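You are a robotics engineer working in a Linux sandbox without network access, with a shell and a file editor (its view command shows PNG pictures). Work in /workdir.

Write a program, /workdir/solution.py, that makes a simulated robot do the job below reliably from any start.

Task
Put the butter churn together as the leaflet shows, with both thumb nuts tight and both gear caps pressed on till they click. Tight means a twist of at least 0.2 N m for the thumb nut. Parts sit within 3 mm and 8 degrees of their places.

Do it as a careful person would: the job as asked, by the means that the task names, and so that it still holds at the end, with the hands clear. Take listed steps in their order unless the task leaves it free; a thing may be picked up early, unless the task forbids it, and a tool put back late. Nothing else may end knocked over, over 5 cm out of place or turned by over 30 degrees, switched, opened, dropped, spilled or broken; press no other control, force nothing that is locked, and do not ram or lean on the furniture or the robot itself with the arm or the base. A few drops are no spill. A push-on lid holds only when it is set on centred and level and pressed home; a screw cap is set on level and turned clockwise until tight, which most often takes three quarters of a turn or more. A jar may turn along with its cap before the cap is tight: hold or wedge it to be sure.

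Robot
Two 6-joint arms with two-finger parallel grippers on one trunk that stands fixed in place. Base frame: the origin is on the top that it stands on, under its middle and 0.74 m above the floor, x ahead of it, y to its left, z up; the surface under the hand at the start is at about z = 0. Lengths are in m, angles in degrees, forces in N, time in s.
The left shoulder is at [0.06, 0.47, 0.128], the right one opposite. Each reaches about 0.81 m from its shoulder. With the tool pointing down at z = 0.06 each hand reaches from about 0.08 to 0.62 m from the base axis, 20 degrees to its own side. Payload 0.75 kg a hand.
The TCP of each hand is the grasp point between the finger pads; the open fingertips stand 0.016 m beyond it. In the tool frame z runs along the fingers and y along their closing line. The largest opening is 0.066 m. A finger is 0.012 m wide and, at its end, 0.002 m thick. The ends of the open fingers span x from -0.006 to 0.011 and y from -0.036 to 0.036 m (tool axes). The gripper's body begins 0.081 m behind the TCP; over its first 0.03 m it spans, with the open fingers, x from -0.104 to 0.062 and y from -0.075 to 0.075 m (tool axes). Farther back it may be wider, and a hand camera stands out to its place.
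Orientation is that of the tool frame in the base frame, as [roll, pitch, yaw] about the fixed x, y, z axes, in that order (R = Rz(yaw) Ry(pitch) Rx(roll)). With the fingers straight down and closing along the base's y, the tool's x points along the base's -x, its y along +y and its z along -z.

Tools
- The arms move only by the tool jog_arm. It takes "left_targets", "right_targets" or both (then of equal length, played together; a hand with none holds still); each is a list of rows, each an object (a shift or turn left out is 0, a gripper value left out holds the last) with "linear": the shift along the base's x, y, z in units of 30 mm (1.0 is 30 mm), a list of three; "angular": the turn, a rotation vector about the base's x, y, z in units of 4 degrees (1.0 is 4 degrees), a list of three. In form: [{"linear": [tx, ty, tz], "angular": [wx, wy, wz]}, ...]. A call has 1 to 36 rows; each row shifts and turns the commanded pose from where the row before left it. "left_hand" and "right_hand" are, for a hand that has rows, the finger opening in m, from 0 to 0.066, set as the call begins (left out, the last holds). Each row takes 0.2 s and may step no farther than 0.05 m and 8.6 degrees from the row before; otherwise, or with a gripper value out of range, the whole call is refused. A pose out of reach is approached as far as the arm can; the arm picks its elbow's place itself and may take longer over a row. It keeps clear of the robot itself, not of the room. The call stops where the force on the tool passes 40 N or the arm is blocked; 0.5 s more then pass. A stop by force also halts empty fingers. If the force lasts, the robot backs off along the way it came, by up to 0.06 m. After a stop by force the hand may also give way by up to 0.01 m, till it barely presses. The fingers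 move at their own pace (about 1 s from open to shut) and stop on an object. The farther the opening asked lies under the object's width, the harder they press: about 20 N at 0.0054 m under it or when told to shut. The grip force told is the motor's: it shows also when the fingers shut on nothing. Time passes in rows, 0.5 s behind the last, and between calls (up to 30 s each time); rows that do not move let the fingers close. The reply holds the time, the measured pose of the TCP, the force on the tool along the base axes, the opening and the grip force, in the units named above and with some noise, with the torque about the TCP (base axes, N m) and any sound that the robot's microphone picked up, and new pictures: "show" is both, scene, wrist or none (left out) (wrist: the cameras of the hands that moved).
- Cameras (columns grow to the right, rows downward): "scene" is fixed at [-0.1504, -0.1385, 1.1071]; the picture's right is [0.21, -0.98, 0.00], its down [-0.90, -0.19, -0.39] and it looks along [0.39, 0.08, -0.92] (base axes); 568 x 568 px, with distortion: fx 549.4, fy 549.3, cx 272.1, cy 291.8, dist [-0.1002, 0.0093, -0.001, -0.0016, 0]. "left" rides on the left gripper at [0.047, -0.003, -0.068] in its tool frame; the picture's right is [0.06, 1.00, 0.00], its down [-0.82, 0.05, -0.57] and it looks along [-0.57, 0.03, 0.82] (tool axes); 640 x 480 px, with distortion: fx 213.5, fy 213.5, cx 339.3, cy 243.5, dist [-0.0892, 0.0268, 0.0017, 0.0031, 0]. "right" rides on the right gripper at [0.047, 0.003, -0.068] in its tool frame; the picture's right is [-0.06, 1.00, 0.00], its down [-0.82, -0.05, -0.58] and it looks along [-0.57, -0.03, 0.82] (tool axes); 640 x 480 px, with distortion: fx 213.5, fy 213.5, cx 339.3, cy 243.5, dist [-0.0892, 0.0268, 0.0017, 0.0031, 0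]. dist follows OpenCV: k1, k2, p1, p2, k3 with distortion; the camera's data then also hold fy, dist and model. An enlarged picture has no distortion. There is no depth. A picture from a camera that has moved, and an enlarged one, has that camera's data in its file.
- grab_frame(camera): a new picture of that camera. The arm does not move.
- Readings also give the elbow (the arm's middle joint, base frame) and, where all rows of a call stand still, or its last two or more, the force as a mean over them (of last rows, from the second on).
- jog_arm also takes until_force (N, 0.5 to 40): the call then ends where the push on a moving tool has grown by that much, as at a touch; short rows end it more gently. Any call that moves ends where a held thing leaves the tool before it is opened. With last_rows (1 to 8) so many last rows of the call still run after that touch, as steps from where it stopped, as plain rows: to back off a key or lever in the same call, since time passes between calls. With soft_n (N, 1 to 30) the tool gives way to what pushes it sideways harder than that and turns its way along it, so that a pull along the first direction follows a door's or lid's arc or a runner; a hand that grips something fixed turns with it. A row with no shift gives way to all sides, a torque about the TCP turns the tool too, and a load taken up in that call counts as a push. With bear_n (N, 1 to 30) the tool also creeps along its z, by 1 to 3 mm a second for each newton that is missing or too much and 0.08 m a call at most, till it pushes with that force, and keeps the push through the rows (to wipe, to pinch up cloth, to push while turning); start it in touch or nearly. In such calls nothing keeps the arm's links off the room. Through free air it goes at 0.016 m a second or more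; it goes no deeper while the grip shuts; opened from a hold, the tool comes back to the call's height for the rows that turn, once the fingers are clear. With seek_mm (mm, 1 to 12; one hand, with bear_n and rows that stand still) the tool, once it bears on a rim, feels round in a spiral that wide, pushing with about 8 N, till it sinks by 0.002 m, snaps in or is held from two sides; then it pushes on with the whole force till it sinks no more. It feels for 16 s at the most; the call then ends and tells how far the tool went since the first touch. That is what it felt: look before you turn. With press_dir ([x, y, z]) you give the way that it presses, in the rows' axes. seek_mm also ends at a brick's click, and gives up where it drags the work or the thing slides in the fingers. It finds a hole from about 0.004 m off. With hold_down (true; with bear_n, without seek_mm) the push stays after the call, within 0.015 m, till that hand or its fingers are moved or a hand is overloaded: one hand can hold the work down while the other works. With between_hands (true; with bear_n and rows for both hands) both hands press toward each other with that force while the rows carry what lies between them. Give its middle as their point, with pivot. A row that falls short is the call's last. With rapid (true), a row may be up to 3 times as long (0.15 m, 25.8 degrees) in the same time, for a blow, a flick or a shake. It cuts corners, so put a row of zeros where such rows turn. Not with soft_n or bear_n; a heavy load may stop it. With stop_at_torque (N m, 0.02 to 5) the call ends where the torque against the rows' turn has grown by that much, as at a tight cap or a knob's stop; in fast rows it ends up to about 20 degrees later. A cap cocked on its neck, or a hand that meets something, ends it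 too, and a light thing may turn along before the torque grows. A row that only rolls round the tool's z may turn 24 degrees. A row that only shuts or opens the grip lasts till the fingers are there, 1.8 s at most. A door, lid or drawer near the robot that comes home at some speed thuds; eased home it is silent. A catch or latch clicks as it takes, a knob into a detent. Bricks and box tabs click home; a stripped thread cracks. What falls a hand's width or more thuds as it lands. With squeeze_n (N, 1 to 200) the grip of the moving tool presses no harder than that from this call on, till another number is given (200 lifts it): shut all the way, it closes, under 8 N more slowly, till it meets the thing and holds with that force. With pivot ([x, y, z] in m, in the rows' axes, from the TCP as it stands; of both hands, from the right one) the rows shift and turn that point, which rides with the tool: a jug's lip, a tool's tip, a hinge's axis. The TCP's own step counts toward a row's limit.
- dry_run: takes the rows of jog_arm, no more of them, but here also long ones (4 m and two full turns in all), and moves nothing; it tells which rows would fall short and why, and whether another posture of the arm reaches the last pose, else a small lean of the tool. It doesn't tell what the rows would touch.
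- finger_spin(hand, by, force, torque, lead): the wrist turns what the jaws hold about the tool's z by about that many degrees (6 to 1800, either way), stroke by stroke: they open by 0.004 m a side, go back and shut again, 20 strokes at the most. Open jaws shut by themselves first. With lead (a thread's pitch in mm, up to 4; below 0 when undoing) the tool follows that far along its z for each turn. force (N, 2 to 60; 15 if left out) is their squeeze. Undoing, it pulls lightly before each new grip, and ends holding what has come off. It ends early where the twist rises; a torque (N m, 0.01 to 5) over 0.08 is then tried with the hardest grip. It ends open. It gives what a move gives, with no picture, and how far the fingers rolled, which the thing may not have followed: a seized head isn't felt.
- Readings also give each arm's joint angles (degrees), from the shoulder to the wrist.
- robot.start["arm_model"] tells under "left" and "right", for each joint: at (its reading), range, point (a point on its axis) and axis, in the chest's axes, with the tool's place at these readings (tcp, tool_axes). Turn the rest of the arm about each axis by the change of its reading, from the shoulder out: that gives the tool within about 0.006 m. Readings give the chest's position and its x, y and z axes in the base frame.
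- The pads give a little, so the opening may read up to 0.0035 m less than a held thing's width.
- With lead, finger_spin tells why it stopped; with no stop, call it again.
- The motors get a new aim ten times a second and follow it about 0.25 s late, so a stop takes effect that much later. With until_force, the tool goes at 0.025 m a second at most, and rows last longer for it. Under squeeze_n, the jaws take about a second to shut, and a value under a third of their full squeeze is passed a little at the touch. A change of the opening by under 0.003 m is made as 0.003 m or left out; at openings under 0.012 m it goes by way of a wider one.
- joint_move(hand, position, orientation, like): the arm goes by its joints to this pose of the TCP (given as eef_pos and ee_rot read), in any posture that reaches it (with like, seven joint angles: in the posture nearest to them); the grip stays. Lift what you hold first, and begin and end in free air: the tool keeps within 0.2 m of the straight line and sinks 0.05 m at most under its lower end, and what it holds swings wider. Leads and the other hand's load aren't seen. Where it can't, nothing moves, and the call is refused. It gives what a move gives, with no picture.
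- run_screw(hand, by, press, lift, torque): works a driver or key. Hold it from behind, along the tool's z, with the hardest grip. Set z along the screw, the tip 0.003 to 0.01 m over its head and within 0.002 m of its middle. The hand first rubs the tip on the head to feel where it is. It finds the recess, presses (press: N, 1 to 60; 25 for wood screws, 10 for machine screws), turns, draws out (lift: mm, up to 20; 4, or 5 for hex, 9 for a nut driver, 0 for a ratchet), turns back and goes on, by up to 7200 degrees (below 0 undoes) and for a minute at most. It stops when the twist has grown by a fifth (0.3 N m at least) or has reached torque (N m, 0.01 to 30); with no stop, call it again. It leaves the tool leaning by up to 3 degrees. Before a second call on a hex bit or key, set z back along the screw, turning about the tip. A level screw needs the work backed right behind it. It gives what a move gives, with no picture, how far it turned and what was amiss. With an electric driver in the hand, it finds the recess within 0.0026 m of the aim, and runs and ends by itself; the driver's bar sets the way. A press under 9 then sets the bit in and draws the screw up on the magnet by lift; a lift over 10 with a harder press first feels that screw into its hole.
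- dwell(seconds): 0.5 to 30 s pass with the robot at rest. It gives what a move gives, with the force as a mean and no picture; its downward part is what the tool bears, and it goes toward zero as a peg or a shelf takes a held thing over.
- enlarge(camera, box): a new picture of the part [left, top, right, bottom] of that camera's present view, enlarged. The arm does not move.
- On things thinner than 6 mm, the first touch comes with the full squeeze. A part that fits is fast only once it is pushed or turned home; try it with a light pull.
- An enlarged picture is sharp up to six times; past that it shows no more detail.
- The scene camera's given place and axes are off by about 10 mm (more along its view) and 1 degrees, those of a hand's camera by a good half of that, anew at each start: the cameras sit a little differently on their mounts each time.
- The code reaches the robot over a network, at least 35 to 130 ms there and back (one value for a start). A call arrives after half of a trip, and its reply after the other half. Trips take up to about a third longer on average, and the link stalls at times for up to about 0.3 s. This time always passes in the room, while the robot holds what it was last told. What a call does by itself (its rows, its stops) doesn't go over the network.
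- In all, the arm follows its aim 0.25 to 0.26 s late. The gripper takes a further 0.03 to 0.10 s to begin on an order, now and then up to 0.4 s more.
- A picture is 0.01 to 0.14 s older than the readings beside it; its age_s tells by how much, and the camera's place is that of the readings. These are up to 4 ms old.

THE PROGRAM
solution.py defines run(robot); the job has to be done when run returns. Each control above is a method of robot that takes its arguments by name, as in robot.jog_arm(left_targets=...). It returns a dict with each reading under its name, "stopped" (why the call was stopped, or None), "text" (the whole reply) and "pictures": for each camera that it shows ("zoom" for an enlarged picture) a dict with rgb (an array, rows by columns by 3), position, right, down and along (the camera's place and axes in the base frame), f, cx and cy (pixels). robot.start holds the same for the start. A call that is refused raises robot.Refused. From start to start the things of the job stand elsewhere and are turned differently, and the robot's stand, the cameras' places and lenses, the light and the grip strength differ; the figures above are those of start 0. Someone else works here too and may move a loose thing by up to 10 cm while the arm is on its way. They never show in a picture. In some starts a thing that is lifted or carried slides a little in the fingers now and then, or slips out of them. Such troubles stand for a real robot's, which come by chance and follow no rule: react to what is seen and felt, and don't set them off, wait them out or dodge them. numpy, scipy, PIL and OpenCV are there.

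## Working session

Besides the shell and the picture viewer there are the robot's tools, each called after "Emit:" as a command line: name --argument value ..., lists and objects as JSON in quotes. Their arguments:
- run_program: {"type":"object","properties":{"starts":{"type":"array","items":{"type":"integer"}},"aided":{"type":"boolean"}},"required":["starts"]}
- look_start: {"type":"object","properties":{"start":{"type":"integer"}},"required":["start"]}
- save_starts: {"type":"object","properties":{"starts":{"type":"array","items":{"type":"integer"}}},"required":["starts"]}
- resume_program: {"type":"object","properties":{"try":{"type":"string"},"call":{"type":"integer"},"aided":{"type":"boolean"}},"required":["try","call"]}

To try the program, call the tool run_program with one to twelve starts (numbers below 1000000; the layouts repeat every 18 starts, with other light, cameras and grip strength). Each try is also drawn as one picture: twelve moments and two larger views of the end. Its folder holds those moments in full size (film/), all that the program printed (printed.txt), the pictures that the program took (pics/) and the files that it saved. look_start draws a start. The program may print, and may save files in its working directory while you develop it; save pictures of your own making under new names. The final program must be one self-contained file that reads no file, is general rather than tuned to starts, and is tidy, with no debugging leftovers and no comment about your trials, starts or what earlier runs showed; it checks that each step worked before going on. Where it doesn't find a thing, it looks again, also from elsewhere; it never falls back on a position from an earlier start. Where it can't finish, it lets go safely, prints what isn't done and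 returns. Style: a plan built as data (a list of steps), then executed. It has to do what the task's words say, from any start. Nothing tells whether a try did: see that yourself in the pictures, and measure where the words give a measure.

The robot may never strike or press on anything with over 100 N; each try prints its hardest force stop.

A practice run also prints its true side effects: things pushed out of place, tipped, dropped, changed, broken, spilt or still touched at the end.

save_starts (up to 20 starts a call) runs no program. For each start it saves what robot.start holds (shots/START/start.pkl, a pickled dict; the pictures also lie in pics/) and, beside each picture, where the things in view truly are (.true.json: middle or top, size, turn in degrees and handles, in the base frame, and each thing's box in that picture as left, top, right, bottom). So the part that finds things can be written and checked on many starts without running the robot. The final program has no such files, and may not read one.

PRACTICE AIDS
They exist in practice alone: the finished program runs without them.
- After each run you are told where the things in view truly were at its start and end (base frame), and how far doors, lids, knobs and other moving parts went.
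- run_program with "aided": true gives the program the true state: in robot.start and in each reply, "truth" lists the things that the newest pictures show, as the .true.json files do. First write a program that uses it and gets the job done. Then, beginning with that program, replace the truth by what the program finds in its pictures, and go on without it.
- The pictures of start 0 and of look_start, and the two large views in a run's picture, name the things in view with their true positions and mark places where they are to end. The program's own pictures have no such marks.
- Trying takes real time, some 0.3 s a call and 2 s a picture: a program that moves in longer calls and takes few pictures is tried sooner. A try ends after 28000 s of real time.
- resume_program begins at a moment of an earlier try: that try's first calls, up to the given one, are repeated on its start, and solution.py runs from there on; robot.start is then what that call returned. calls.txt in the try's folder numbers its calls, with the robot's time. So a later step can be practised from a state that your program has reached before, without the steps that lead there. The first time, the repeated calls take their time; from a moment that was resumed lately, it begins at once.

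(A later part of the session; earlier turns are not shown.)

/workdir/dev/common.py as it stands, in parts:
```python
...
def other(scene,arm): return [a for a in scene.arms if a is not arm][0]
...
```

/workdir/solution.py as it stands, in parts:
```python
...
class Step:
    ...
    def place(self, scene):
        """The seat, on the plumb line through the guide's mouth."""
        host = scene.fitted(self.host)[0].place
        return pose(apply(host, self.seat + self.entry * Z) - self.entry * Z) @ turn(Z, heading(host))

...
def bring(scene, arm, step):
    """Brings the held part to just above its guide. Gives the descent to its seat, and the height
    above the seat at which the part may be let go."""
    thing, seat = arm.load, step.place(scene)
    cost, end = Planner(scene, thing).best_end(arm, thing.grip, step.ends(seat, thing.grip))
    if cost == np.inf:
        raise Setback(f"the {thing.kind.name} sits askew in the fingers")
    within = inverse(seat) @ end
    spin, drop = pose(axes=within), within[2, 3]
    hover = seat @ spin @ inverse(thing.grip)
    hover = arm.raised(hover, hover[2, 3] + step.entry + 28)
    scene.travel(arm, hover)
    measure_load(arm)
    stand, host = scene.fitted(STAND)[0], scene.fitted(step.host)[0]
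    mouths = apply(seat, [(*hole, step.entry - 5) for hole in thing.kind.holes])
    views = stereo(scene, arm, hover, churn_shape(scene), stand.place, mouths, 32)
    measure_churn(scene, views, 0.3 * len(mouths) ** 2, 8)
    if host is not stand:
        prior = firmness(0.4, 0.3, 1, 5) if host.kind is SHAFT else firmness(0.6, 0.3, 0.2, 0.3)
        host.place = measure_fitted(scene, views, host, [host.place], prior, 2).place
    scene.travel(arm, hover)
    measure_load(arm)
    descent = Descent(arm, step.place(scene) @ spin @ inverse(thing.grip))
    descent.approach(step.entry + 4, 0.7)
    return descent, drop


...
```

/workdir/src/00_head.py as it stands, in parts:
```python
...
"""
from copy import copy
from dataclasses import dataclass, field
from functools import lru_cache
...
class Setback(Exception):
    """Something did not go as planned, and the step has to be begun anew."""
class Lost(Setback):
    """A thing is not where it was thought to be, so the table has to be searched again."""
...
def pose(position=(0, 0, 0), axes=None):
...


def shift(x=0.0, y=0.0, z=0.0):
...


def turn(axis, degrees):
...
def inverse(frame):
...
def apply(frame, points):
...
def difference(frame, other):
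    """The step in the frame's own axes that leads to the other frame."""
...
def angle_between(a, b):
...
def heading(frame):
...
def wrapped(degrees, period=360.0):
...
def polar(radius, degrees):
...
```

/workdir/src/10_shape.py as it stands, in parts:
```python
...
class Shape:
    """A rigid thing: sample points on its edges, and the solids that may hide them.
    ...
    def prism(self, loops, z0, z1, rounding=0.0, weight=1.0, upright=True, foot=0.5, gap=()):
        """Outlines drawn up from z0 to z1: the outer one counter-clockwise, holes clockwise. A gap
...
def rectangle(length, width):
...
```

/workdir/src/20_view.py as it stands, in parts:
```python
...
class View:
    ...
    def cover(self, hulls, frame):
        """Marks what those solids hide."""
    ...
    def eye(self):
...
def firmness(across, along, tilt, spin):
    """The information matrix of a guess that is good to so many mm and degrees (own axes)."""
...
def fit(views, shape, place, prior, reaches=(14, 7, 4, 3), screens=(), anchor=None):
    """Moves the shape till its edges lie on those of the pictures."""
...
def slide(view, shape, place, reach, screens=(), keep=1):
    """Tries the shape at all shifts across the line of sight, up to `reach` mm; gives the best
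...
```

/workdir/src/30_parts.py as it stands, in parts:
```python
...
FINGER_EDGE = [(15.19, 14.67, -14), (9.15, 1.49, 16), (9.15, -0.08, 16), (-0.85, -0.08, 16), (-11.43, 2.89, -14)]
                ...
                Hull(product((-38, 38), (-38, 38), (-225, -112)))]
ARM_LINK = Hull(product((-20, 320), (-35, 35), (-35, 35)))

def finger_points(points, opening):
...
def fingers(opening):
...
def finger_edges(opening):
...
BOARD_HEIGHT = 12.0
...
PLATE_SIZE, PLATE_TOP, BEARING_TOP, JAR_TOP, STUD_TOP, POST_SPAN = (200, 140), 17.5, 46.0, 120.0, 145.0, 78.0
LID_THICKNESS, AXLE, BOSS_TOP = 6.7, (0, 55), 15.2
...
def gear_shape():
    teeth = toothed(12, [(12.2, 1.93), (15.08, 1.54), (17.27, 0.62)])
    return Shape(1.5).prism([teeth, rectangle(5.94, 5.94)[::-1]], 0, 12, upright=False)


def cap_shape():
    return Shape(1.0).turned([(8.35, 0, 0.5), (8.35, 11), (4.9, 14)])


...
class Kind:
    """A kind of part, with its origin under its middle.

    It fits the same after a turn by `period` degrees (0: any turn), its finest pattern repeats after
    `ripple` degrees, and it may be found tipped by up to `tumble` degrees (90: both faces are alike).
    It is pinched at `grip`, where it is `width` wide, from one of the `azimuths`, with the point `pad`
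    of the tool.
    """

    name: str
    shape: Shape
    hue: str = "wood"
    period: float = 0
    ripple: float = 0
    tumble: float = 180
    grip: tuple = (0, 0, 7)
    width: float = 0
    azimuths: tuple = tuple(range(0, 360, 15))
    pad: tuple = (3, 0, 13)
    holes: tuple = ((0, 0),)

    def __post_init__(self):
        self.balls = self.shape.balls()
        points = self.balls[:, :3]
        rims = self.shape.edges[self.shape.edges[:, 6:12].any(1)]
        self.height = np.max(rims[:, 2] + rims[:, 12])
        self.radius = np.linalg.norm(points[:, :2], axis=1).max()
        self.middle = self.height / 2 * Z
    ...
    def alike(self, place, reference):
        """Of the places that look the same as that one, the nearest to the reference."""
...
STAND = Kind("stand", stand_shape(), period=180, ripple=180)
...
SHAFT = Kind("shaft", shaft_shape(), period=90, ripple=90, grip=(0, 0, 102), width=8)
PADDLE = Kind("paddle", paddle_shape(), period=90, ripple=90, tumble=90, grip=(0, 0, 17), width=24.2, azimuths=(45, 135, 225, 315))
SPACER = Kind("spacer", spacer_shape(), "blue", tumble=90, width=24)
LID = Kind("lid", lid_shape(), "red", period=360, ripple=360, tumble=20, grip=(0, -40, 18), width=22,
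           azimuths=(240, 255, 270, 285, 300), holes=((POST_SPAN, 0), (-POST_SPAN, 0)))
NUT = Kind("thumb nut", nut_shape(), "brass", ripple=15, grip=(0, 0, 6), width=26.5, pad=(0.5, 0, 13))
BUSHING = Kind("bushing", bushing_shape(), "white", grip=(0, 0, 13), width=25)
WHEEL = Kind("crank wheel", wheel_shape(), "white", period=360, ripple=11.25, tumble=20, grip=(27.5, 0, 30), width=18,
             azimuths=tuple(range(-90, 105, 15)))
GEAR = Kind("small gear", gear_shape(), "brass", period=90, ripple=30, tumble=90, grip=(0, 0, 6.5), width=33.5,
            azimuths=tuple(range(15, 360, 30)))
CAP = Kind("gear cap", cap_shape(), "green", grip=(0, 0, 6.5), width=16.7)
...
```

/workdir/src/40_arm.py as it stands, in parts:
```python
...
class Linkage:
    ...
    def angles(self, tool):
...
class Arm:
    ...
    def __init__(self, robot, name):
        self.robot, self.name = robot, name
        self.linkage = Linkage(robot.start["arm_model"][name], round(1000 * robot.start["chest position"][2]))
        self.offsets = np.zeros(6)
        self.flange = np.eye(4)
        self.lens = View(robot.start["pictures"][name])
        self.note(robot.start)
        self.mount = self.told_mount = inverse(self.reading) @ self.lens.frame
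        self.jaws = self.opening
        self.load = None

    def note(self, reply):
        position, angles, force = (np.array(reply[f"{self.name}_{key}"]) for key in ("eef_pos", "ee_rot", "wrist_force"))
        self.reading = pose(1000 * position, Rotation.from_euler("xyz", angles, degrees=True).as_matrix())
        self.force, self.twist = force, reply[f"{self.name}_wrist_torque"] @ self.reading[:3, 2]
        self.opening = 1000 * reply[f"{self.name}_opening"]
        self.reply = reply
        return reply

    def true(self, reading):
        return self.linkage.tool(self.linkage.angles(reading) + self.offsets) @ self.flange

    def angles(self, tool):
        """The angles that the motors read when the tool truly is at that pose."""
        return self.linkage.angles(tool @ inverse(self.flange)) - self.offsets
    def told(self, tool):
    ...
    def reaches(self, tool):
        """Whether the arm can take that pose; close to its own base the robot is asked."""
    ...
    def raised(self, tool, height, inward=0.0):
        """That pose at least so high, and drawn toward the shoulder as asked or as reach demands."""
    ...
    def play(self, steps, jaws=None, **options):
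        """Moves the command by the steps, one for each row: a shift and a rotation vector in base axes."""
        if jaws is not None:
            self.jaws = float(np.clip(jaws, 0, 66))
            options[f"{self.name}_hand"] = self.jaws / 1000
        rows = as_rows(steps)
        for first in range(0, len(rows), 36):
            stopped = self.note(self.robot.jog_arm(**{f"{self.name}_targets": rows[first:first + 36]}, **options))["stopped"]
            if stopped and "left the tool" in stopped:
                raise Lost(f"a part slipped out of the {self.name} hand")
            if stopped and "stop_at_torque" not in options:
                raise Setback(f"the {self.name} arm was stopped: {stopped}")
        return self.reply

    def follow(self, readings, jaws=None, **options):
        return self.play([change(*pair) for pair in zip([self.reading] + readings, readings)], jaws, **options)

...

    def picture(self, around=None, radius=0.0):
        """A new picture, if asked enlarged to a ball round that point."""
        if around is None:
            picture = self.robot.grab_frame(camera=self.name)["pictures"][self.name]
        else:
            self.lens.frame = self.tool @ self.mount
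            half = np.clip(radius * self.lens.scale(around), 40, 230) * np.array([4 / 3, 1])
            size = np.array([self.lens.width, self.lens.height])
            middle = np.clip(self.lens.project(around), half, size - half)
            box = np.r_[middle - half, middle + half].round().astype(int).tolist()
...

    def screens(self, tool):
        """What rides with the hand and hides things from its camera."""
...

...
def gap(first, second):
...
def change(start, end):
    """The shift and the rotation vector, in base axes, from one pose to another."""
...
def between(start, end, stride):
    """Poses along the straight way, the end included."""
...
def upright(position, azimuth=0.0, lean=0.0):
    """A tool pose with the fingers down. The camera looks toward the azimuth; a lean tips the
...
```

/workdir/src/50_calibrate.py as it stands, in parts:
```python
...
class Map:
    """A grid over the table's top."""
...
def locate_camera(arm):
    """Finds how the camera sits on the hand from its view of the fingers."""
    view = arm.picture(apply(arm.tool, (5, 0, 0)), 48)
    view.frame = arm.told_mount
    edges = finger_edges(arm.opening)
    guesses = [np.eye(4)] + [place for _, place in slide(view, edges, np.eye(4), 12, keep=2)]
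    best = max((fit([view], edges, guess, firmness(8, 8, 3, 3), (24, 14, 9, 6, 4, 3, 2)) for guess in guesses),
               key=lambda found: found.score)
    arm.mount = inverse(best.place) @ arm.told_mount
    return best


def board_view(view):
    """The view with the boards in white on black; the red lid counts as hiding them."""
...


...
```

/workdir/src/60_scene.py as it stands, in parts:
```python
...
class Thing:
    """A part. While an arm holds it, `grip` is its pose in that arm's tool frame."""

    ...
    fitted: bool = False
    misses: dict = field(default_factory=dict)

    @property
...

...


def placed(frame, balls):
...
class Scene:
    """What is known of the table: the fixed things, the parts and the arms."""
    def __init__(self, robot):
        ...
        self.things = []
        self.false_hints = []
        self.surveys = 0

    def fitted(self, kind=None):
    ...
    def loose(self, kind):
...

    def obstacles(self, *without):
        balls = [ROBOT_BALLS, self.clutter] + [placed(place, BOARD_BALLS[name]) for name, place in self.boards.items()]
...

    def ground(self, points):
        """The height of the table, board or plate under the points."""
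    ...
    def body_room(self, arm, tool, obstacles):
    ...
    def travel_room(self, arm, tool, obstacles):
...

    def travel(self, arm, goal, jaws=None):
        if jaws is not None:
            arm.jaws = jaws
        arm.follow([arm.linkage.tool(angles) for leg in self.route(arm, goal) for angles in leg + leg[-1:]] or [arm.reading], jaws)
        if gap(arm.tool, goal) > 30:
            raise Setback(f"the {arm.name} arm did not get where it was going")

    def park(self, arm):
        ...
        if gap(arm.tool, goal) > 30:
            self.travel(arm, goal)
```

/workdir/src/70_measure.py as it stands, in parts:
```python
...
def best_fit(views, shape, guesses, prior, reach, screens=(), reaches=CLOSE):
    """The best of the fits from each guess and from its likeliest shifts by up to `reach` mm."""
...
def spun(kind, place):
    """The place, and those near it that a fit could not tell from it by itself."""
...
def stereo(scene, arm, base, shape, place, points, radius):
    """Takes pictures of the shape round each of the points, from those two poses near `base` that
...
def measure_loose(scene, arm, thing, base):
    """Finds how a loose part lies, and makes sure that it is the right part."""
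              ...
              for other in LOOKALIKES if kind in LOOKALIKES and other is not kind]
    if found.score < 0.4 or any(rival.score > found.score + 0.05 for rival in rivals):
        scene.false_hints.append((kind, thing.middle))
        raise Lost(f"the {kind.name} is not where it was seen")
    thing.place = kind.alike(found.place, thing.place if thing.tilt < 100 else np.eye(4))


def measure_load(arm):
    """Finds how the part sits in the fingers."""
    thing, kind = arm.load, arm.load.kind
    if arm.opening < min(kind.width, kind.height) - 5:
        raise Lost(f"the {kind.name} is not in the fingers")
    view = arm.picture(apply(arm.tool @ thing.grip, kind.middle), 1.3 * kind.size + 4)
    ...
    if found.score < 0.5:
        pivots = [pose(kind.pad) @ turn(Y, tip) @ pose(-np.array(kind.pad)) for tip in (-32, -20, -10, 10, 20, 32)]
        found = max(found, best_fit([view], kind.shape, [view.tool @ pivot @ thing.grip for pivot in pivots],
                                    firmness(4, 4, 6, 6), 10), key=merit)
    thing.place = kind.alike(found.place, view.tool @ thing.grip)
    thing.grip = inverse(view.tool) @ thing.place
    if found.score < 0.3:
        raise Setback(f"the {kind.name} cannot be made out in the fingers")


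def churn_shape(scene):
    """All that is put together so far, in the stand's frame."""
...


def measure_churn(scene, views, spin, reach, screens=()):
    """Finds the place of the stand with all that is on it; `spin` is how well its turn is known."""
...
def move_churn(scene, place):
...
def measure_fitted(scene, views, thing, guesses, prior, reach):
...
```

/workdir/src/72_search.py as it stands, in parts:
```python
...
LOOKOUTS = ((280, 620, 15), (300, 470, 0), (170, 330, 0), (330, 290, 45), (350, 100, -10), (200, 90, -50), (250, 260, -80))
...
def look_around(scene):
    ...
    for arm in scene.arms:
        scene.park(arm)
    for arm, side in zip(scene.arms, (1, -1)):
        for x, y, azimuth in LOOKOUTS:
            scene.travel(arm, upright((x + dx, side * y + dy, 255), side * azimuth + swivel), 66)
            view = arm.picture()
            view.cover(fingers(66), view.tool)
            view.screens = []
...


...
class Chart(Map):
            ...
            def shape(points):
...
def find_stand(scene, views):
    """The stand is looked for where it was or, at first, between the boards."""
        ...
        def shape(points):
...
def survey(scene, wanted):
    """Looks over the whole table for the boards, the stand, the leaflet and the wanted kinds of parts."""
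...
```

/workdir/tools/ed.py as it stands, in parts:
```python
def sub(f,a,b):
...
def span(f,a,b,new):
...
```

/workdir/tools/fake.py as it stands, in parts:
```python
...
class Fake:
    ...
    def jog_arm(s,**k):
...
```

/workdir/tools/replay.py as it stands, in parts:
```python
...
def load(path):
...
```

```bash
cd /workdir; cp -r src /tmp/src_old; cat > src/75_ways.py <<'E'


# ---------------------------------------------------------------- choosing arm and grip

LEANS = (0, 10, -10, 20, -20, 30, -30, 40, -40, 50, -50, 70, -70, 90, -90, 110, -110, 135, -135)


@dataclass
class Way:
    """How a part is to be carried: `grip` is its pose in the tool frame, `end` where it is let go.
    That is its seat if the way is `direct`, or else a spot where it can be taken anew."""

    cost: float = np.inf
    arm: Arm = None
    grip: np.ndarray = None
    jaws: float = 0.0
    end: np.ndarray = None
    direct: bool = False


def slant(tool):
    return angle_between(tool[:3, 2], -Z)


def laid(kind, spot, axes):
    """The part with those axes, resting on that spot."""
    x, y, _ = apply(axes, kind.middle)
    return pose(spot) @ shift(-x, -y, -apply(axes, kind.hull.corners)[:, 2].min()) @ axes


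class Planner:
    """Weighs the ways to take a part and to put it somewhere."""

    def __init__(self, scene, thing):
        self.scene, self.thing, self.kind = scene, thing, thing.kind
        self.obstacles = scene.obstacles(thing)
        self.known = {}

    def strain(self, arm, tool, rise, jaws):
        """What it costs to come down to that pose from `rise` mm above: little where the arm is far
        from its limits and from all obstacles."""
        key = (arm.name, rise, jaws, *np.round(tool[:3] * [20, 20, 20, 1]).ravel())
        if key not in self.known:
            tools = tool, shift(z=rise) @ tool
            slack = min(map(arm.slack, tools))
            body = slack > 2 and min(self.scene.body_room(arm, end, self.obstacles) for end in tools)
            tips = body > 7 and self.scene.room(fingers(round(jaws)), tool, self.obstacles)
            twist = np.abs(arm.angles(tool)[[3, 5]]) @ [1 / 60, 1 / 120]
            self.known[key] = 20 / slack + 30 / body + 3 / tips + twist + (slant(tool) / 20) ** 2 if tips > 0.8 else np.inf
        return self.known[key]

    def best_pose(self, tools, rise, jaws):
        """The arm that gets to one of those poses most easily, and that pose."""
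        options = [(self.strain(arm, tool, rise, jaws) + gap(arm.tool, tool) / 150, arm, tool)
                   for arm, tool in product(self.scene.arms, tools)]
        for cost, arm, tool in sorted(options, key=lambda option: option[0])[:20]:
            if cost < np.inf and arm.reaches(tool):
                return arm, tool
        raise Setback(f"no hand gets to the {self.kind.name}")

    def best_end(self, arm, grip, ends):
        """The cheapest of the ends, which come as cost, place and height of the approach."""
        back = inverse(grip)
        return min(((cost + self.strain(arm, end @ back, rise, self.kind.width + 8), end) for cost, end, rise in ends),
                   key=lambda pair: pair[0], default=(np.inf, None))

    def holds(self, start):
        """The tool poses that pinch the part in that place, each with the cost of its lean against
        the part's axis. The fingertips are kept off the ground."""
        kind = self.kind
        tips = np.vstack(finger_points(FINGER_EDGE[1:4], kind.width))
        for lean, azimuth in product(LEANS, kind.azimuths):
            point = kind.grip + 3 * np.sin(np.radians(abs(lean))) * (abs(lean) < 60) * Z
            point[2] = point[2] if abs(lean) <= 90 else kind.height - point[2]
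            tool = start @ upright(point, azimuth, lean) @ pose(-PAD)
            if slant(tool) < 56:
                corners = apply(tool, tips)
                lift = max(0, 1.2 - np.min(corners[:, 2] - self.scene.ground(corners)))
                if lift < apply(start, point)[2] - corners[:, 2].min() - 2.3:
                    yield (lean / 20) ** 2 + 2 * (lean < 0), shift(z=lift) @ tool

    def best_way(self, start, ends_for, limit=np.inf):
        """The cheapest way from that place to one of the ends that a grip allows."""
        scene, kind, best = self.scene, self.kind, Way(limit)
        own = placed(start, kind.balls)
        for (cost, tool), arm in product(sorted(self.holds(start), key=lambda hold: hold[0] + (slant(hold[1]) / 20) ** 2), scene.arms):
            if start is self.thing.place:
                cost += 2 * (self.thing.seen_by not in (arm, None)) + scene.doubt(kind, arm, tool)
            if cost + (slant(tool) / 20) ** 2 + 3 > best.cost:
                continue
            strain, jaws = min((self.strain(arm, tool, 40, kind.width + play) + 30 / play, kind.width + play) for play in (16, 9))
            if cost + strain + 2 < best.cost and all(scene.room(fingers(round(jaws)), shift(z=up) @ tool, own) > 0.8 for up in (0, 6, 14)):
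                grip = inverse(tool) @ start
                last, end = self.best_end(arm, grip, ends_for(grip))
                if cost + strain + last < best.cost and all(map(arm.reaches, (tool, shift(z=40) @ tool, end @ inverse(grip)))):
                    best = Way(cost + strain + last, arm, grip, jaws, end)
        return best

    def spots(self, seat):
        """Bare places on the table or a board, those best for a change of grip first."""
        scene, radius = self.scene, max(self.kind.radius, self.kind.height / 2)
        sides = [place[1, 3] for place in scene.boards.values()]
        points = Map((120, min(sides) - 60), (420, max(sides) + 60), 15).points.reshape(-1, 2)
        points = np.c_[points, scene.ground(np.c_[points, 0 * points[:, 0]])]
        tall = np.clip(self.obstacles[:, 2] - 30, 0, 100) * 0.4
        free = np.array([np.min(np.linalg.norm(self.obstacles[:, :2] - p[:2], axis=1) - self.obstacles[:, 3] - tall) for p in points])

        def effort(*places):
            return np.min([np.max(np.broadcast_arrays(*(np.linalg.norm((p - arm.linkage.shoulder)[..., :2], axis=-1) + extra
                                                        for p, extra in places), 520), 0) for arm in scene.arms], 0)

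        rating = (effort((self.thing.middle, 0), (points, 0)) + 2 * effort((points, 0), (seat[:3, 3], 30))
                  - np.minimum(free - radius, 45) + 0.05 * np.linalg.norm(points - self.thing.middle, axis=1))
        rating[(free < radius + 14) | (points[:, 2] > BOARD_HEIGHT)] = np.inf
        while np.isfinite(rating.min()):
            spot = points[rating.argmin()]
            rating[np.linalg.norm(points - spot, axis=1) < 40] = np.inf
            yield spot

    def rest(self, spot, seat):
        """How the part best waits on that spot: turned as on its seat or, the shaft, lying with its top toward the robot."""
        return laid(self.kind, spot, turn(Y, -90) if self.kind is SHAFT else turn(Z, heading(seat)))

    def ends_on(self, spot, seat, grip):
        """Ways to set the part down there: at its best rest or, where the grip forbids that, as nearly so as can be."""
        back, rest = inverse(grip), self.rest(spot, seat)
        for tip in (0, 20, 40, 65, 90)[::-1 if self.kind is SHAFT else 1]:
            tipped = min((turn(back[:3, 1], sign * tip) for sign in (1, -1)), key=lambda axes: slant(axes @ back))
            if slant(tipped @ back) < 56:
                for spin in range(0, 360, 15):
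                    end = laid(self.kind, spot, turn(Z, spin) @ tipped)
                    askew = angle_between(end[:3, 2], rest[:3, 2]) / 12, abs(wrapped(spin - heading(seat))) / 30
                    yield askew[0] ** 2 + askew[1] ** 2 * (self.kind.period == 360) + 5 * end[0, 2] * (tip > 45), end, 30
                if slant(tipped @ back) < 40:
                    break

    def plan(self, seat):
        """The best way to the seat, or to a spot from which the rest is easier."""
        start, place = self.thing.place, seat.place(self.scene)
        best = self.best_way(start, lambda grip: seat.ends(place))
        best.direct, total = True, best.cost - 8
        for spot in islice(self.spots(place), 4 * (best.cost > 18)):
            onward = self.best_way(self.rest(spot, place), lambda grip: seat.ends(place), total - 5)
            first = onward.arm and self.best_way(start, lambda grip: self.ends_on(spot, place, grip), total - onward.cost)
            if first and first.arm:
                best, total = first, first.cost + onward.cost
        return best
E
cat > src/80_hands.py <<'E'


# ---------------------------------------------------------------- taking and setting down

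class Descent:
    """Lowers a tool on the plumb line through its goal. The arm is soft, so it has met something
    when it falls behind its command."""

    def __init__(self, arm, goal):
        self.arm, self.goal = arm, goal
        self.behind = 0.0

    @property
    def height(self):
        return self.arm.tool[2, 3] - self.goal[2, 3]

    @property
    def astray(self):
        return np.linalg.norm(self.arm.tool[:2, 3] - self.goal[:2, 3])

    def step(self, down, steering=0.5):
        before, miss = self.height, change(self.arm.tool, self.goal)
        self.arm.nudge(np.r_[steering * miss[:2], -down], 0.5 * miss[3:] * (steering > 0))
        self.behind = max(0.0, self.behind + down - (before - self.height))

    def approach(self, height, within):
        """Comes down through free air to that height, and at most `within` mm off the line."""
        for retreat in (10, 10, 0):
            for _ in range(16):
                room = self.height - height
                if room < 1.5 and self.astray < within or room < -1:
                    break
                self.step(np.clip(room / (1.5 if self.astray < within else 3), 0, 10), 0.6)
            self.behind = 0.0
            if self.astray < within or not retreat:
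                return
            self.arm.nudge(retreat * Z)

    def sink(self, height, stride=3.0, steering=0.0, patience=8.0):
        """Goes on down to that height; False if something stops the tool first."""
        force = self.arm.force[2]
        while self.height > height + 0.4:
            if self.behind > patience or self.arm.force[2] > force + patience:
                return False
            self.step(np.clip(self.height - height + 0.5, 1.5, stride), steering * (self.behind < 3))
            self.behind *= 0.9
        return True

    def wiggle(self, point, degrees):
        """Turns to and fro about the plumb line through that point, and keeps the push meanwhile."""
        arm, before = self.arm, self.height
        arm.follow([arm.told(pose(point) @ turn(Z, degrees * np.sin(phase)) @ pose(-point) @ arm.tool)
                    for phase in np.linspace(0, 2 * np.pi, 21)[1:]])
        self.behind = max(0.0, self.behind - (before - self.height))

    def ease(self, extra=0.0):
        self.arm.nudge((self.behind + extra) * Z)
        self.behind = 0.0


def headroom(thing):
    """How far above its grip the tool has to be for the fingertips to clear the part."""
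    return apply(thing.place, thing.kind.hull.corners)[:, 2].max() + 8 - apply(thing.place, thing.kind.grip)[2]


def look_at(scene, thing, way):
    """Looks closely at a loose part, if there is a way to take it then from above that grip."""
    if way.arm:
        arm, hover = way.arm, shift(z=headroom(thing) + 20) @ thing.place @ inverse(way.grip)
    else:
        point = thing.middle + (thing.kind.size + 45) * Z
        arm, hover = Planner(scene, thing).best_pose(
            [upright(point, azimuth, lean) for azimuth in range(-180, 180, 20) for lean in (0, 20, 40)], 10, 66)
    scene.travel(arm, hover, 66)
    measure_loose(scene, arm, thing, hover)


def lift_clear(scene, arm):
    """Lifts the held part straight up, off any guide that it may be on."""
    thing = arm.load
    corners, obstacles = apply(arm.tool @ thing.grip, thing.kind.hull.corners), scene.obstacles()
    below = np.linalg.norm(obstacles[:, :2] - corners[:, :2].mean(0), axis=1) < thing.kind.radius
    rise = np.max(obstacles[below, 2], initial=0) + 15 - corners[:, 2].min()
    arm.go(shift(z=np.clip(rise, 20, 140)) @ arm.tool, 8)


def take(scene, thing, way):
    """Pinches the part and lifts it."""
    arm, tool, rise = way.arm, thing.place @ inverse(way.grip), headroom(thing)
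    scene.misses.append((thing.kind, arm, tool))
    scene.travel(arm, shift(z=rise + 16) @ tool, way.jaws)
    thing.seen_by = None
    descent = Descent(arm, tool)
    descent.approach(rise, 1.5)
    if not descent.sink(-0.2, 6, 0.5) and descent.height > 2.5:
        raise Setback(f"the fingers met something beside the {thing.kind.name}")
    descent.ease()
    thing.grip, arm.load = inverse(arm.tool) @ thing.place, thing
    arm.grip(0)
    measure_load(arm)
    lift_clear(scene, arm)
    scene.misses.pop()


def let_go(arm, height):
    """Opens the fingers a little and draws them straight up to that height."""
    width = arm.load.kind.width if arm.load else arm.opening
    arm.unload()
    arm.grip(width + 8)
    arm.go(shift(z=max(height - arm.tool[2, 3], 10)) @ arm.tool, 12)


def set_down(scene, arm, end):
    scene.travel(arm, shift(z=30) @ end @ inverse(arm.load.grip))
    measure_load(arm)
    descent = Descent(arm, end @ inverse(arm.load.grip))
    descent.approach(10, 3)
    descent.sink(-8, patience=5)
    descent.ease()
    let_go(arm, arm.tool[2, 3] + 35)


def put_aside(scene, arm, seat):
    """Sets the held part down on a bare spot."""
    lift_clear(scene, arm)
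    planner, grip, place = Planner(scene, arm.load), arm.load.grip, seat.place(scene)
    for spot in planner.spots(place):
        cost, end = planner.best_end(arm, grip, planner.ends_on(spot, place, grip))
        if cost < np.inf and arm.reaches(end @ inverse(grip)):
            return set_down(scene, arm, end)
    raise Setback(f"there is no room to set the {arm.load.kind.name} down")


def fetch(scene, seat):
    """Takes a part for that seat in a grip that suits it, setting it down on the way where that
    helps. Gives the arm that holds it."""
    place = seat.place(scene)
    thing = min(scene.loose(seat.kind), key=lambda thing: gap(thing.place, place) + 1000 * thing.tries)
    thing.tries += 1
    for _ in range(10):
        way = Planner(scene, thing).plan(seat)
        if thing.seen_by is None or way.arm not in (thing.seen_by, None):
            look_at(scene, thing, way)
        elif way.arm:
            take(scene, thing, way)
            if way.direct:
                return way.arm
            set_down(scene, way.arm, way.end)
        else:
            break
    thing.seen_by = None
    raise Setback(f"no hand can bring the {thing.kind.name} to its place")
E
cat > src/85_steps.py <<'E'


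# ---------------------------------------------------------------- putting a part on

@dataclass(eq=False)
class Seat:
    """The place of a part, `at` a point of its host. The part meets its guide `entry` mm above that
    and may be let go up to `drop` mm above it, to slide home by its weight. Till it is fastened it
    may stand `proud` by so many mm."""

    kind: Kind
    host: Kind
    at: tuple
    entry: float
    drop: float = 0
    proud: float = 2

    def place(self, scene):
        """The seat, on the plumb line through the guide's mouth."""
        host = scene.fitted(self.host)[0].place
        return pose(apply(host, self.at + self.entry * Z) - self.entry * Z) @ turn(Z, heading(host) + meshing(scene, self.kind))

    def ends(self, place):
        return [(drop / 8, shift(z=drop) @ place @ turn(Z, spin), self.entry + 10 - drop)
                for spin in range(0, 360, self.kind.period or 15) for drop in {0, self.drop / 2, self.drop}]


def meshing(scene, kind):
    """By how many degrees a gear has to be turned on its host for the teeth to mesh."""
    if kind not in (WHEEL, GEAR):
        return 0.0
    lid = heading(scene.fitted(LID)[0].place)
    shaft = heading(scene.fitted(SHAFT)[0].place) - lid
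    if kind is WHEEL:
        return -wrapped(shaft, GEAR.ripple) * WHEEL.ripple / GEAR.ripple
    wheel = heading(scene.fitted(WHEEL)[0].place) - lid
    return np.clip(wrapped(-wheel * GEAR.ripple / WHEEL.ripple - shaft, GEAR.ripple), -3, 3)


def churn_top(scene):
    return max(apply(part.place, part.kind.height * Z)[2] for part in scene.fitted())


def bring(scene, arm, seat):
    """Brings the held part above its guide and measures both. Gives the part's turn on its seat,
    and the height above the seat at which it may be let go."""
    thing, place = arm.load, seat.place(scene)
    cost, end = Planner(scene, thing).best_end(arm, thing.grip, seat.ends(place))
    if cost == np.inf:
        raise Setback(f"the {thing.kind.name} sits askew in the fingers")
    within = inverse(place) @ end
    spin, drop = pose(axes=within), within[2, 3]
    stand, host = scene.fitted(STAND)[0], scene.fitted(seat.host)[0]
    if place[2, 3] + seat.entry < JAR_TOP:
        above = place @ spin @ inverse(thing.grip)
        scene.travel(arm, arm.raised(above, above[2, 3] + STUD_TOP - place[2, 3], 60))
        find_stand(scene, [arm.survey_picture()])
        place = seat.place(scene)
    hover = place @ spin @ inverse(thing.grip)
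    hover = arm.raised(hover, hover[2, 3] + seat.entry + 28)
    scene.travel(arm, hover)
    measure_load(arm)
    mouths = apply(place, [(*hole, seat.entry - 5) for hole in thing.kind.holes])
    views = stereo(scene, arm, hover, churn_shape(scene), stand.place, mouths, 32)
    measure_churn(scene, views, 0.3 * len(mouths) ** 2, 8)
    if host is not stand:
        prior = firmness(0.4, 0.3, 1, 5) if host.kind is SHAFT else firmness(0.6, 0.3, 0.2, 0.3)
        host.place = measure_fitted(scene, views, host, [host.place], prior, 2).place
    scene.travel(arm, hover)
    return spin, drop


def lower(scene, arm, seat):
    """Lowers the held part on its guide. Where it catches, it is wiggled, or lifted a little and
    tried again a shade to the side."""
    kind = seat.kind
    spin, drop = bring(scene, arm, seat)
    place, height = seat.place(scene) @ spin, seat.entry + 4
    for offset in ((0, 0), (0, 0), *polar(1.1, np.array([0, 120, 240])), *polar(1.8, np.array([60, 180, 300]))):
        if not measure_load(arm):
            raise Setback(f"the {kind.name} cannot be made out in the fingers")
        descent = Descent(arm, shift(*offset) @ place @ inverse(arm.load.grip))
        descent.approach(height, 0.7)
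        for degrees in (0, 7, 14) if kind.period == 90 else (0,):
            if degrees:
                descent.wiggle(place[:3, 3], degrees)
            if descent.sink(drop or -1.5) or descent.height < drop + seat.proud:
                return descent.ease()
        height = descent.height + 3
        descent.ease(9)
    raise Setback(f"the {kind.name} does not go on")


def inspect(scene, arm, seat, thing):
    """Looks at the part and tells how high it stands above its seat; it counts as endlessly high
    if it is not on its guide."""
    kind, stand = thing.kind, scene.fitted(STAND)[0]

    def home():
        place = seat.place(scene)
        return place @ turn(Z, heading(inverse(place) @ thing.place))

    views = stereo(scene, arm, arm.raised(arm.tool, churn_top(scene) + 35), kind.shape, home(),
                   [apply(home(), kind.middle)], max(1.15 * kind.size + 10, 35))
    measure_churn(scene, [arm.picture(apply(stand.place, 100 * Z), 110)] + views, 2, 10, [(kind.shape, home())] * (not thing.fitted))
    heights = np.linspace(0, seat.entry, 2 + int(seat.entry / 8))
    guesses = [guess for height in heights for guess in spun(kind, shift(z=height) @ home())]
    found = measure_fitted(scene, views, thing, guesses, firmness(1.5, 5, 2, 5), 0)
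    thing.place, thing.seen_by = found.place, arm
    miss = difference(home(), found.place)
    if found.score < 0.3 or np.linalg.norm(miss[:2]) > 2.8 or thing.tilt > 6 or miss[2] < -3:
        return np.inf
    return miss[2]


def put_on(scene, seat):
    """Takes a part, puts it on its guide and sees that it has gone down."""
    if not scene.loose(seat.kind):
        raise Lost(f"no {seat.kind.name} is to be seen")
    arm = fetch(scene, seat)
    thing = arm.load
    try:
        lower(scene, arm, seat)
    except Lost:
        if arm.load or np.linalg.norm((thing.place - seat.place(scene))[:2, 3]) > 15:
            raise
    let_go(arm, max(churn_top(scene), apply(thing.place, seat.kind.height * Z)[2]) + 35)
    scene.unchecked = seat, thing
    accept(scene, arm, seat, thing)


def accept(scene, arm, seat, thing):
    height = inspect(scene, arm, seat, thing)
    if height > seat.proud:
        thing.seen_by = None
        raise Setback(f"the {thing.kind.name} has not gone down to its seat")
    thing.place = pose(thing.place[:3, 3]) @ turn(Z, heading(thing.place))
    thing.fitted, scene.seated[seat] = True, thing


# ---------------------------------------------------------------- fastening

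def come_above(scene, seat, tools, jaws):
    """Brings the handiest arm above one of the tool poses, which are given from the part's origin.
    Gives that arm and its pose from there."""
    thing = scene.seated[seat]
    arm, tool = Planner(scene, thing).best_pose([pose(thing.place[:3, 3]) @ tool for tool in tools], 30, jaws)
    tool = pose(-thing.place[:3, 3]) @ tool
    if thing.seen_by is not arm:
        scene.travel(arm, pose(thing.place[:3, 3] + 30 * Z) @ tool, 50)
        check(scene, arm, seat, seat.proud)
    scene.travel(arm, pose(thing.place[:3, 3] + 25 * Z) @ tool, jaws)
    thing.seen_by = None
    return arm, tool


def check(scene, arm, seat, proud):
    """Makes sure that the part is still on its guide, and no higher than that."""
    thing = scene.seated[seat]
    height = inspect(scene, arm, seat, thing)
    if height > seat.proud:
        thing.fitted, thing.seen_by = False, None
        del scene.seated[seat]
        raise Setback(f"the {thing.kind.name} has come off its seat")
    if height > proud:
        raise Setback(f"the {thing.kind.name} is not yet down")


NUT_PINCH = 19.5 * Z
WRIST_END, TIGHT, SNUG = 168, 0.29, 0.225


def pinch_nut(scene, arm, nut):
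    """Winds the open hand back, centres it on the nut by sight and shuts it. Gives the twist that
    is read from the wrist's friction alone."""
    arm.grip(NUT.width + 12)
    arm.roll(-WRIST_END - arm.spin, 22)
    view = arm.picture(nut.middle, 30)
    found = best_fit([view], NUT.shape, spun(NUT, nut.place), firmness(3, 1.5, 0.5, 8), 7)
    if found.score < 0.3:
        raise Setback("the thumb nut is not to be seen between the fingers")
    move_churn(scene, shift(*(found.place - nut.place)[:2, 3]) @ scene.fitted(STAND)[0].place)
    nut.place = found.place
    arm.settle(upright(nut.place[:3, 3] + NUT_PINCH, heading(arm.tool @ turn(Y, 180))) @ shift(x=-0.5), 1.0)
    friction = np.mean([arm.feel(3) for _ in range(2)])
    arm.grip(0)
    if abs(arm.opening - NUT.width) > 5:
        raise Setback("the fingers did not shut on the thumb nut")
    return np.clip(friction, 0.02, 0.08)


def turn_nut(arm, friction, sinking):
    """One stroke, which goes on in small steps once the nut resists. Gives the twist that it took."""
    if sinking:
        arm.roll(WRIST_END - arm.spin, 10, sinking, stop_at_torque=0.15)
    twists = [arm.feel(0) - friction] * 2
    while arm.spin < WRIST_END and np.mean(twists[-2:]) < TIGHT:
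        twists.append(arm.feel(4) - friction)
        if len(twists) > 8 and np.mean(twists[-3:]) < np.mean(twists[-6:-3]) + 0.015:
            break
    return np.mean(twists[-2:])


def tighten(scene, seat):
    """Screws the nut down, stroke by stroke, till it twice takes the twist that makes it tight."""
    nut = scene.seated[seat]
    arm, tool = come_above(scene, seat, [upright(NUT_PINCH, azimuth) for azimuth in range(-180, 180, 30)], NUT.width + 12)
    descent = Descent(arm, pose(nut.place[:3, 3]) @ tool)
    descent.approach(12, 1.5)
    descent.sink(1, 6, 0.5)
    twists = [0.0]
    while sum(twist > SNUG for twist in twists) < 2 and len(twists) < 16:
        friction = pinch_nut(scene, arm, nut)
        twists.append(turn_nut(arm, friction, 0 if twists[-1] > SNUG else 5 if len(twists) == 1 else 1.5))
    let_go(arm, churn_top(scene) + 35)
    check(scene, arm, seat, 1.8)
    if max(twists) < SNUG:
        raise Setback("the thumb nut does not get tight")


def press(scene, seat):
    """Presses on the cap with the shut fingertips, harder each time, till it clicks."""
    cap = scene.seated[seat]
    tools = [upright(CAP.height * Z, azimuth, lean) @ pose(-FINGERTIP) for azimuth in range(-180, 180, 15) for lean in (0, 10, 20)]
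    arm, tool = come_above(scene, seat, tools, 0)
    descent = Descent(arm, pose(cap.place[:3, 3]) @ tool)
    descent.approach(4, 0.8)
    clicks = arm.clicks
    descent.sink(-seat.proud, patience=6)
    for force in (12, 20, 30):
        if arm.clicks == clicks:
            arm.hold(15, bear_n=force, press_dir=[0, 0, -1])
    arm.back_off()
    let_go(arm, churn_top(scene) + 35)
    arm.grip(40)
    check(scene, arm, seat, 1.5)
E
cat > src/90_job.py <<'E'


# ---------------------------------------------------------------- the job

@dataclass
class Step:
    words: str
    action: object
    seat: Seat


LEFT_POST, RIGHT_POST = (Seat(NUT, STAND, (x, 0, JAR_TOP + LID_THICKNESS), 19, proud=9) for x in (-POST_SPAN, POST_SPAN))
SHAFT_PIN = Seat(CAP, SHAFT, (0, 0, 122), 8, proud=7)
AXLE_PIN = Seat(CAP, LID, (*AXLE, 28), 8, proud=7)

PLAN = [
    Step("stand the shaft in the jar's bearing", put_on, Seat(SHAFT, STAND, (0, 0, BEARING_TOP - 20), 20)),
    Step("slide a paddle onto the shaft", put_on, Seat(PADDLE, SHAFT, (0, 0, 24), 106, drop=28)),
    Step("slide the spacer onto the shaft", put_on, Seat(SPACER, SHAFT, (0, 0, 46), 84, drop=24)),
    Step("slide the other paddle onto the shaft", put_on, Seat(PADDLE, SHAFT, (0, 0, 60), 70, drop=12)),
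    Step("set the lid onto the posts", put_on, Seat(LID, STAND, (0, 0, JAR_TOP), 26)),
    Step("set a thumb nut onto the left post", put_on, LEFT_POST),
    Step("tighten the left thumb nut", tighten, LEFT_POST),
    Step("set the other thumb nut onto the right post", put_on, RIGHT_POST),
    Step("tighten the right thumb nut", tighten, RIGHT_POST),
    Step("slide the bushing into the lid", put_on, Seat(BUSHING, SHAFT, (0, 0, 92.2), 37.8)),
    Step("set the crank wheel onto the lid's axle", put_on, Seat(WHEEL, LID, (*AXLE, BOSS_TOP), 22.8)),
    Step("set the small gear onto the shaft", put_on, Seat(GEAR, SHAFT, (0, 0, 108.6), 21.4)),
    Step("set a gear cap onto the shaft", put_on, SHAFT_PIN),
    Step("press the shaft's cap home", press, SHAFT_PIN),
    Step("set the other gear cap onto the axle", put_on, AXLE_PIN),
    Step("press the axle's cap home", press, AXLE_PIN),
]
SETBACKS_FOR_A_STEP, SETBACKS_IN_ALL = 8, 24


def free_hands(scene, seat):
    """Sets down what a hand holds, and draws a hand that is at work up and away."""
    for arm in scene.arms:
        if arm.load:
            put_aside(scene, arm, seat)
        elif scene.travel_room(arm, arm.tool, scene.obstacles()) < 12:
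            let_go(arm, arm.tool[2, 3] + 40)


def open_steps(scene, done):
    """The steps still to do; a part that has come off has to be put on again."""
    return [step for step in PLAN if step not in done or step.seat not in scene.seated]


def run(robot):
    scene, done, setbacks, lost = Scene(robot), [], [], True
    while steps := open_steps(scene, done):
        step = steps[0]
        if setbacks.count(step) >= SETBACKS_FOR_A_STEP or len(setbacks) >= SETBACKS_IN_ALL:
            break
        try:
            free_hands(scene, step.seat)
            if lost:
                survey(scene, [later.seat.kind for later in steps if later.action is put_on])
            lost = False
            step.action(scene, step.seat)
            done.append(step)
            print(f"done: {step.words}")
        except (Setback, robot.Refused) as trouble:
            print(f"setback ({step.words}): {trouble}")
            setbacks.append(step)
            lost = lost or isinstance(trouble, Lost)
    finish(scene, steps)


def finish(scene, steps):
    """Empties and parks the hands, and tells what is not done."""
    for _ in range(3):
        with suppress(Setback, scene.robot.Refused):
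            free_hands(scene, (steps or PLAN)[0].seat)
            for arm in scene.arms:
                scene.park(arm)
            break
    for step in steps:
        print(f"not done: {step.words}")
E
cat > /tmp/e.py <<'E'
exec(open('/workdir/tools/ed.py').read())
f='/workdir/src/00_head.py'
sub(f,"from copy import copy\nfrom dataclasses import dataclass, field","from contextlib import suppress\nfrom copy import copy\nfrom dataclasses import dataclass")
f='/workdir/src/30_parts.py'
sub(f,"ARM_LINK =","PAD, FINGERTIP = np.array([3, 0, 13]), np.array([4.15, 0, 16])\nARM_LINK =")
sub(f,"from one of the `azimuths`, with the point `pad`\n    of the tool.","from one of the `azimuths`, and it goes on\n    its guide by its `holes`.")
sub(f,"    pad: tuple = (3, 0, 13)\n","")
sub(f,", pad=(0.5, 0, 13))",")")
span(f,"    return Shape(1.5).prism([teeth, rectangle(5.94","def cap_shape",'''    shape = Shape(1.5).prism([teeth, rectangle(5.94, 5.94)[::-1]], 0, 12, upright=False)
    shape.edges[np.linalg.norm(shape.edges[:, :2], axis=1) < 6, 13] *= 2.5
    return shape


''')
f='/workdir/src/40_arm.py'
sub(f,"        self.load = None\n","        self.load = None\n        self.clicks = 0\n")
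sub(f,"        self.reply = reply\n        return reply\n",'''        return reply

    def unload(self):
        if self.load:
            self.load.place = self.tool @ self.load.grip
            self.load.grip = self.load = None
''')
span(f,"            stopped = self.note(","    def follow",'''            reply = self.note(self.robot.jog_arm(**{f"{self.name}_targets": rows[first:first + 36]}, **options))
            self.clicks += "click" in reply["text"]
            if self.load and "left the tool" in (reply["stopped"] or ""):
                self.unload()
                raise Lost(f"a part slipped out of the {self.name} hand")
            if reply["stopped"] and "stop_at_torque" in options:
                break
            if reply["stopped"]:
                raise Setback(f"the {self.name} arm was stopped: {reply['stopped']}")

''')
span(f,"    def follow","    def picture",'''    def follow(self, readings, jaws=None):
        self.play([change(*pair) for pair in zip([self.reading] + readings, readings)], jaws)

    def go(self, goal, stride):
        """Moves straight toward the goal, by as much as the tool is short of it."""
        self.follow(between(self.reading, self.told(goal), stride))

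    def nudge(self, way, twist=(0, 0, 0)):
        self.play([np.r_[way, twist]])

    def settle(self, goal, within):
        """Works the tool through the joints' friction to a goal close by."""
        for _ in range(8):
            if gap(self.tool, goal) > within:
                self.play([0.8 * change(self.tool, goal)])

    def back_off(self):
        """Takes a push away, till the tool begins to rise."""
        height = self.reading[2, 3]
        for _ in range(12):
            if self.reading[2, 3] < height + 3:
                self.nudge(10 * Z)

    @property
    def spin(self):
        return self.linkage.angles(self.reading)[5]

    def roll(self, degrees, stride, sinking=0.0, **options):
        """Turns the hand about its own axis, clockwise as seen from the wrist, and lowers it meanwhile."""
        count = int(abs(degrees) / stride) + 1
        self.play([np.r_[-sinking * Z, self.reading[:3, 2] * np.radians(degrees)] / count] * count, **options)

    def feel(self, degrees):
        """Turns the hand a little, and gives the twist against that."""
        self.play([np.r_[0, 0, 0, self.reading[:3, 2] * np.radians(degrees)], *np.zeros((2, 6))])
        return -self.twist

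    def hold(self, rows, **options):
        self.play(np.zeros((rows, 6)), **options)

    def grip(self, jaws):
        """Opens or shuts the fingers and waits for them."""
        self.hold(2 + int(abs(jaws - self.opening) / 15), jaws=jaws)

''')
sub(f,"    def screens(self, tool):",'''    def survey_picture(self):
        """A new picture of the whole view, with the fingers marked on it."""
        view = self.picture()
        view.cover(fingers(round(self.opening)), view.tool)
        view.screens = view.screens[len(fingers(0)):]
        return view

    def screens(self, tool):''')
f='/workdir/src/50_calibrate.py'
span(f,"    view = arm.picture(apply(arm.tool, (5, 0, 0)), 48)","def board_view",'''    view = arm.picture(apply(arm.tool, (5, 0, 0)), 48)
    view.frame, view.screens = arm.told_mount, []
    edges = finger_edges(arm.opening)
    guesses = [np.eye(4)] + [place for _, place in slide(view, edges, np.eye(4), 12, keep=2)]
    best = max((fit([view], edges, guess, firmness(8, 8, 3, 3), (24, 14, 9, 6, 4, 3, 2)) for guess in guesses),
               key=lambda found: found.score)
    if best.score > arm.mount_score:
        arm.mount, arm.mount_score = inverse(best.place) @ arm.told_mount, best.score


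''')
sub('/workdir/src/40_arm.py',"        self.jaws = self.opening\n","        self.mount_score = 0.0\n        self.jaws = self.opening\n")
f='/workdir/src/60_scene.py'
sub(f,'''"""A part. While an arm holds it, `grip` is its pose in that arm's tool frame."""''','''"""A part. While an arm holds it, `grip` is its pose in that arm's tool frame. It is `seen_by` the
    arm that has measured it since it was last touched."""''')
sub(f,"    misses: dict = field(default_factory=dict)\n","    seen_by: Arm = None\n    tries: int = 0\n")
sub(f,"        self.false_hints = []\n","        self.seated = {}\n        self.false_hints = []\n        self.misses = []\n")
sub(f,"    def obstacles(self",'''    def doubt(self, kind, arm, tool):
        """A cost for a grip that is like those that have failed."""
        return 4 * sum((other, hand) == (kind, arm) and np.linalg.norm(change(tried, tool)[3:]) < 0.5 for other, hand, tried in self.misses)

    def obstacles(self''')
sub(f,'''    def travel(self, arm, goal, jaws=None):
        if jaws''','''    def travel(self, arm, goal, jaws=None):
        """Takes the arm to the goal, once the other arm is out of the way."""
        self.park(self.arms[arm is self.arms[0]])
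        self.move(arm, goal, jaws)

    def move(self, arm, goal, jaws=None):
        if jaws''')
sub(f,"            self.travel(arm, goal)\n","            self.move(arm, goal, 66)\n")
f='/workdir/src/70_measure.py'
sub(f,'''    if found.score < 0.4 or any(''','''    twins = [other for other in scene.fitted(kind) if np.linalg.norm(other.middle - middle) < 8]
    if found.score < 0.4 or twins or any(''')
sub(f,"    thing.place = kind.alike(found.place, thing.place if thing.tilt < 100 else np.eye(4))","    thing.place, thing.seen_by = kind.alike(found.place, np.eye(4)), arm")
sub(f,'''"""Finds how the part sits in the fingers."""''','''"""Finds how the part sits in the fingers; False if it cannot be made out."""''')
sub(f,"        raise Lost(f\"the {kind.name} is not in the fingers\")","        arm.unload()\n        raise Lost(f\"the {kind.name} is not in the fingers\")")
sub(f,"pose(kind.pad) @ turn(Y, tip) @ pose(-np.array(kind.pad))","pose(PAD) @ turn(Y, tip) @ pose(-PAD)")
span(f,"    thing.place = kind.alike(found.place, view.tool","def churn_shape",'''    if found.score > 0.3:
        thing.grip = inverse(view.tool) @ kind.alike(found.place, view.tool @ thing.grip)
    thing.place = view.tool @ thing.grip
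    return found.score > 0.3


''')
f='/workdir/src/72_search.py'
span(f,"            view = arm.picture()\n","        scene.park(arm)\n    return views",'''            views.append(arm.survey_picture())
            if scene.surveys == 1 and (y == LOOKOUTS[0][1] or arm.mount_score < 0.8):
                locate_camera(arm)
''')
E
python3 /tmp/e.py; grep -n "locate_camera" -r src dev/common.py | head; git diff --stat 2>/dev/null | tail -1; cat tools/build.py
```

```text
src/50_calibrate.py:26:def locate_camera(arm):
src/72_search.py:23:                locate_camera(arm)
dev/common.py:5:        f=locate_camera(a); log('fingers',f.score)
import sys,glob
parts=[open(f).read() for f in sorted(glob.glob('/workdir/src/*.py'))]
for f in sys.argv[1:]: parts.append('\n\n'+open(f).read())
open('/workdir/solution.py','w').write(''.join(parts))
compile(''.join(parts),'solution.py','exec'); print('built',sum(p.count('\n') for p in parts),'lines')
```

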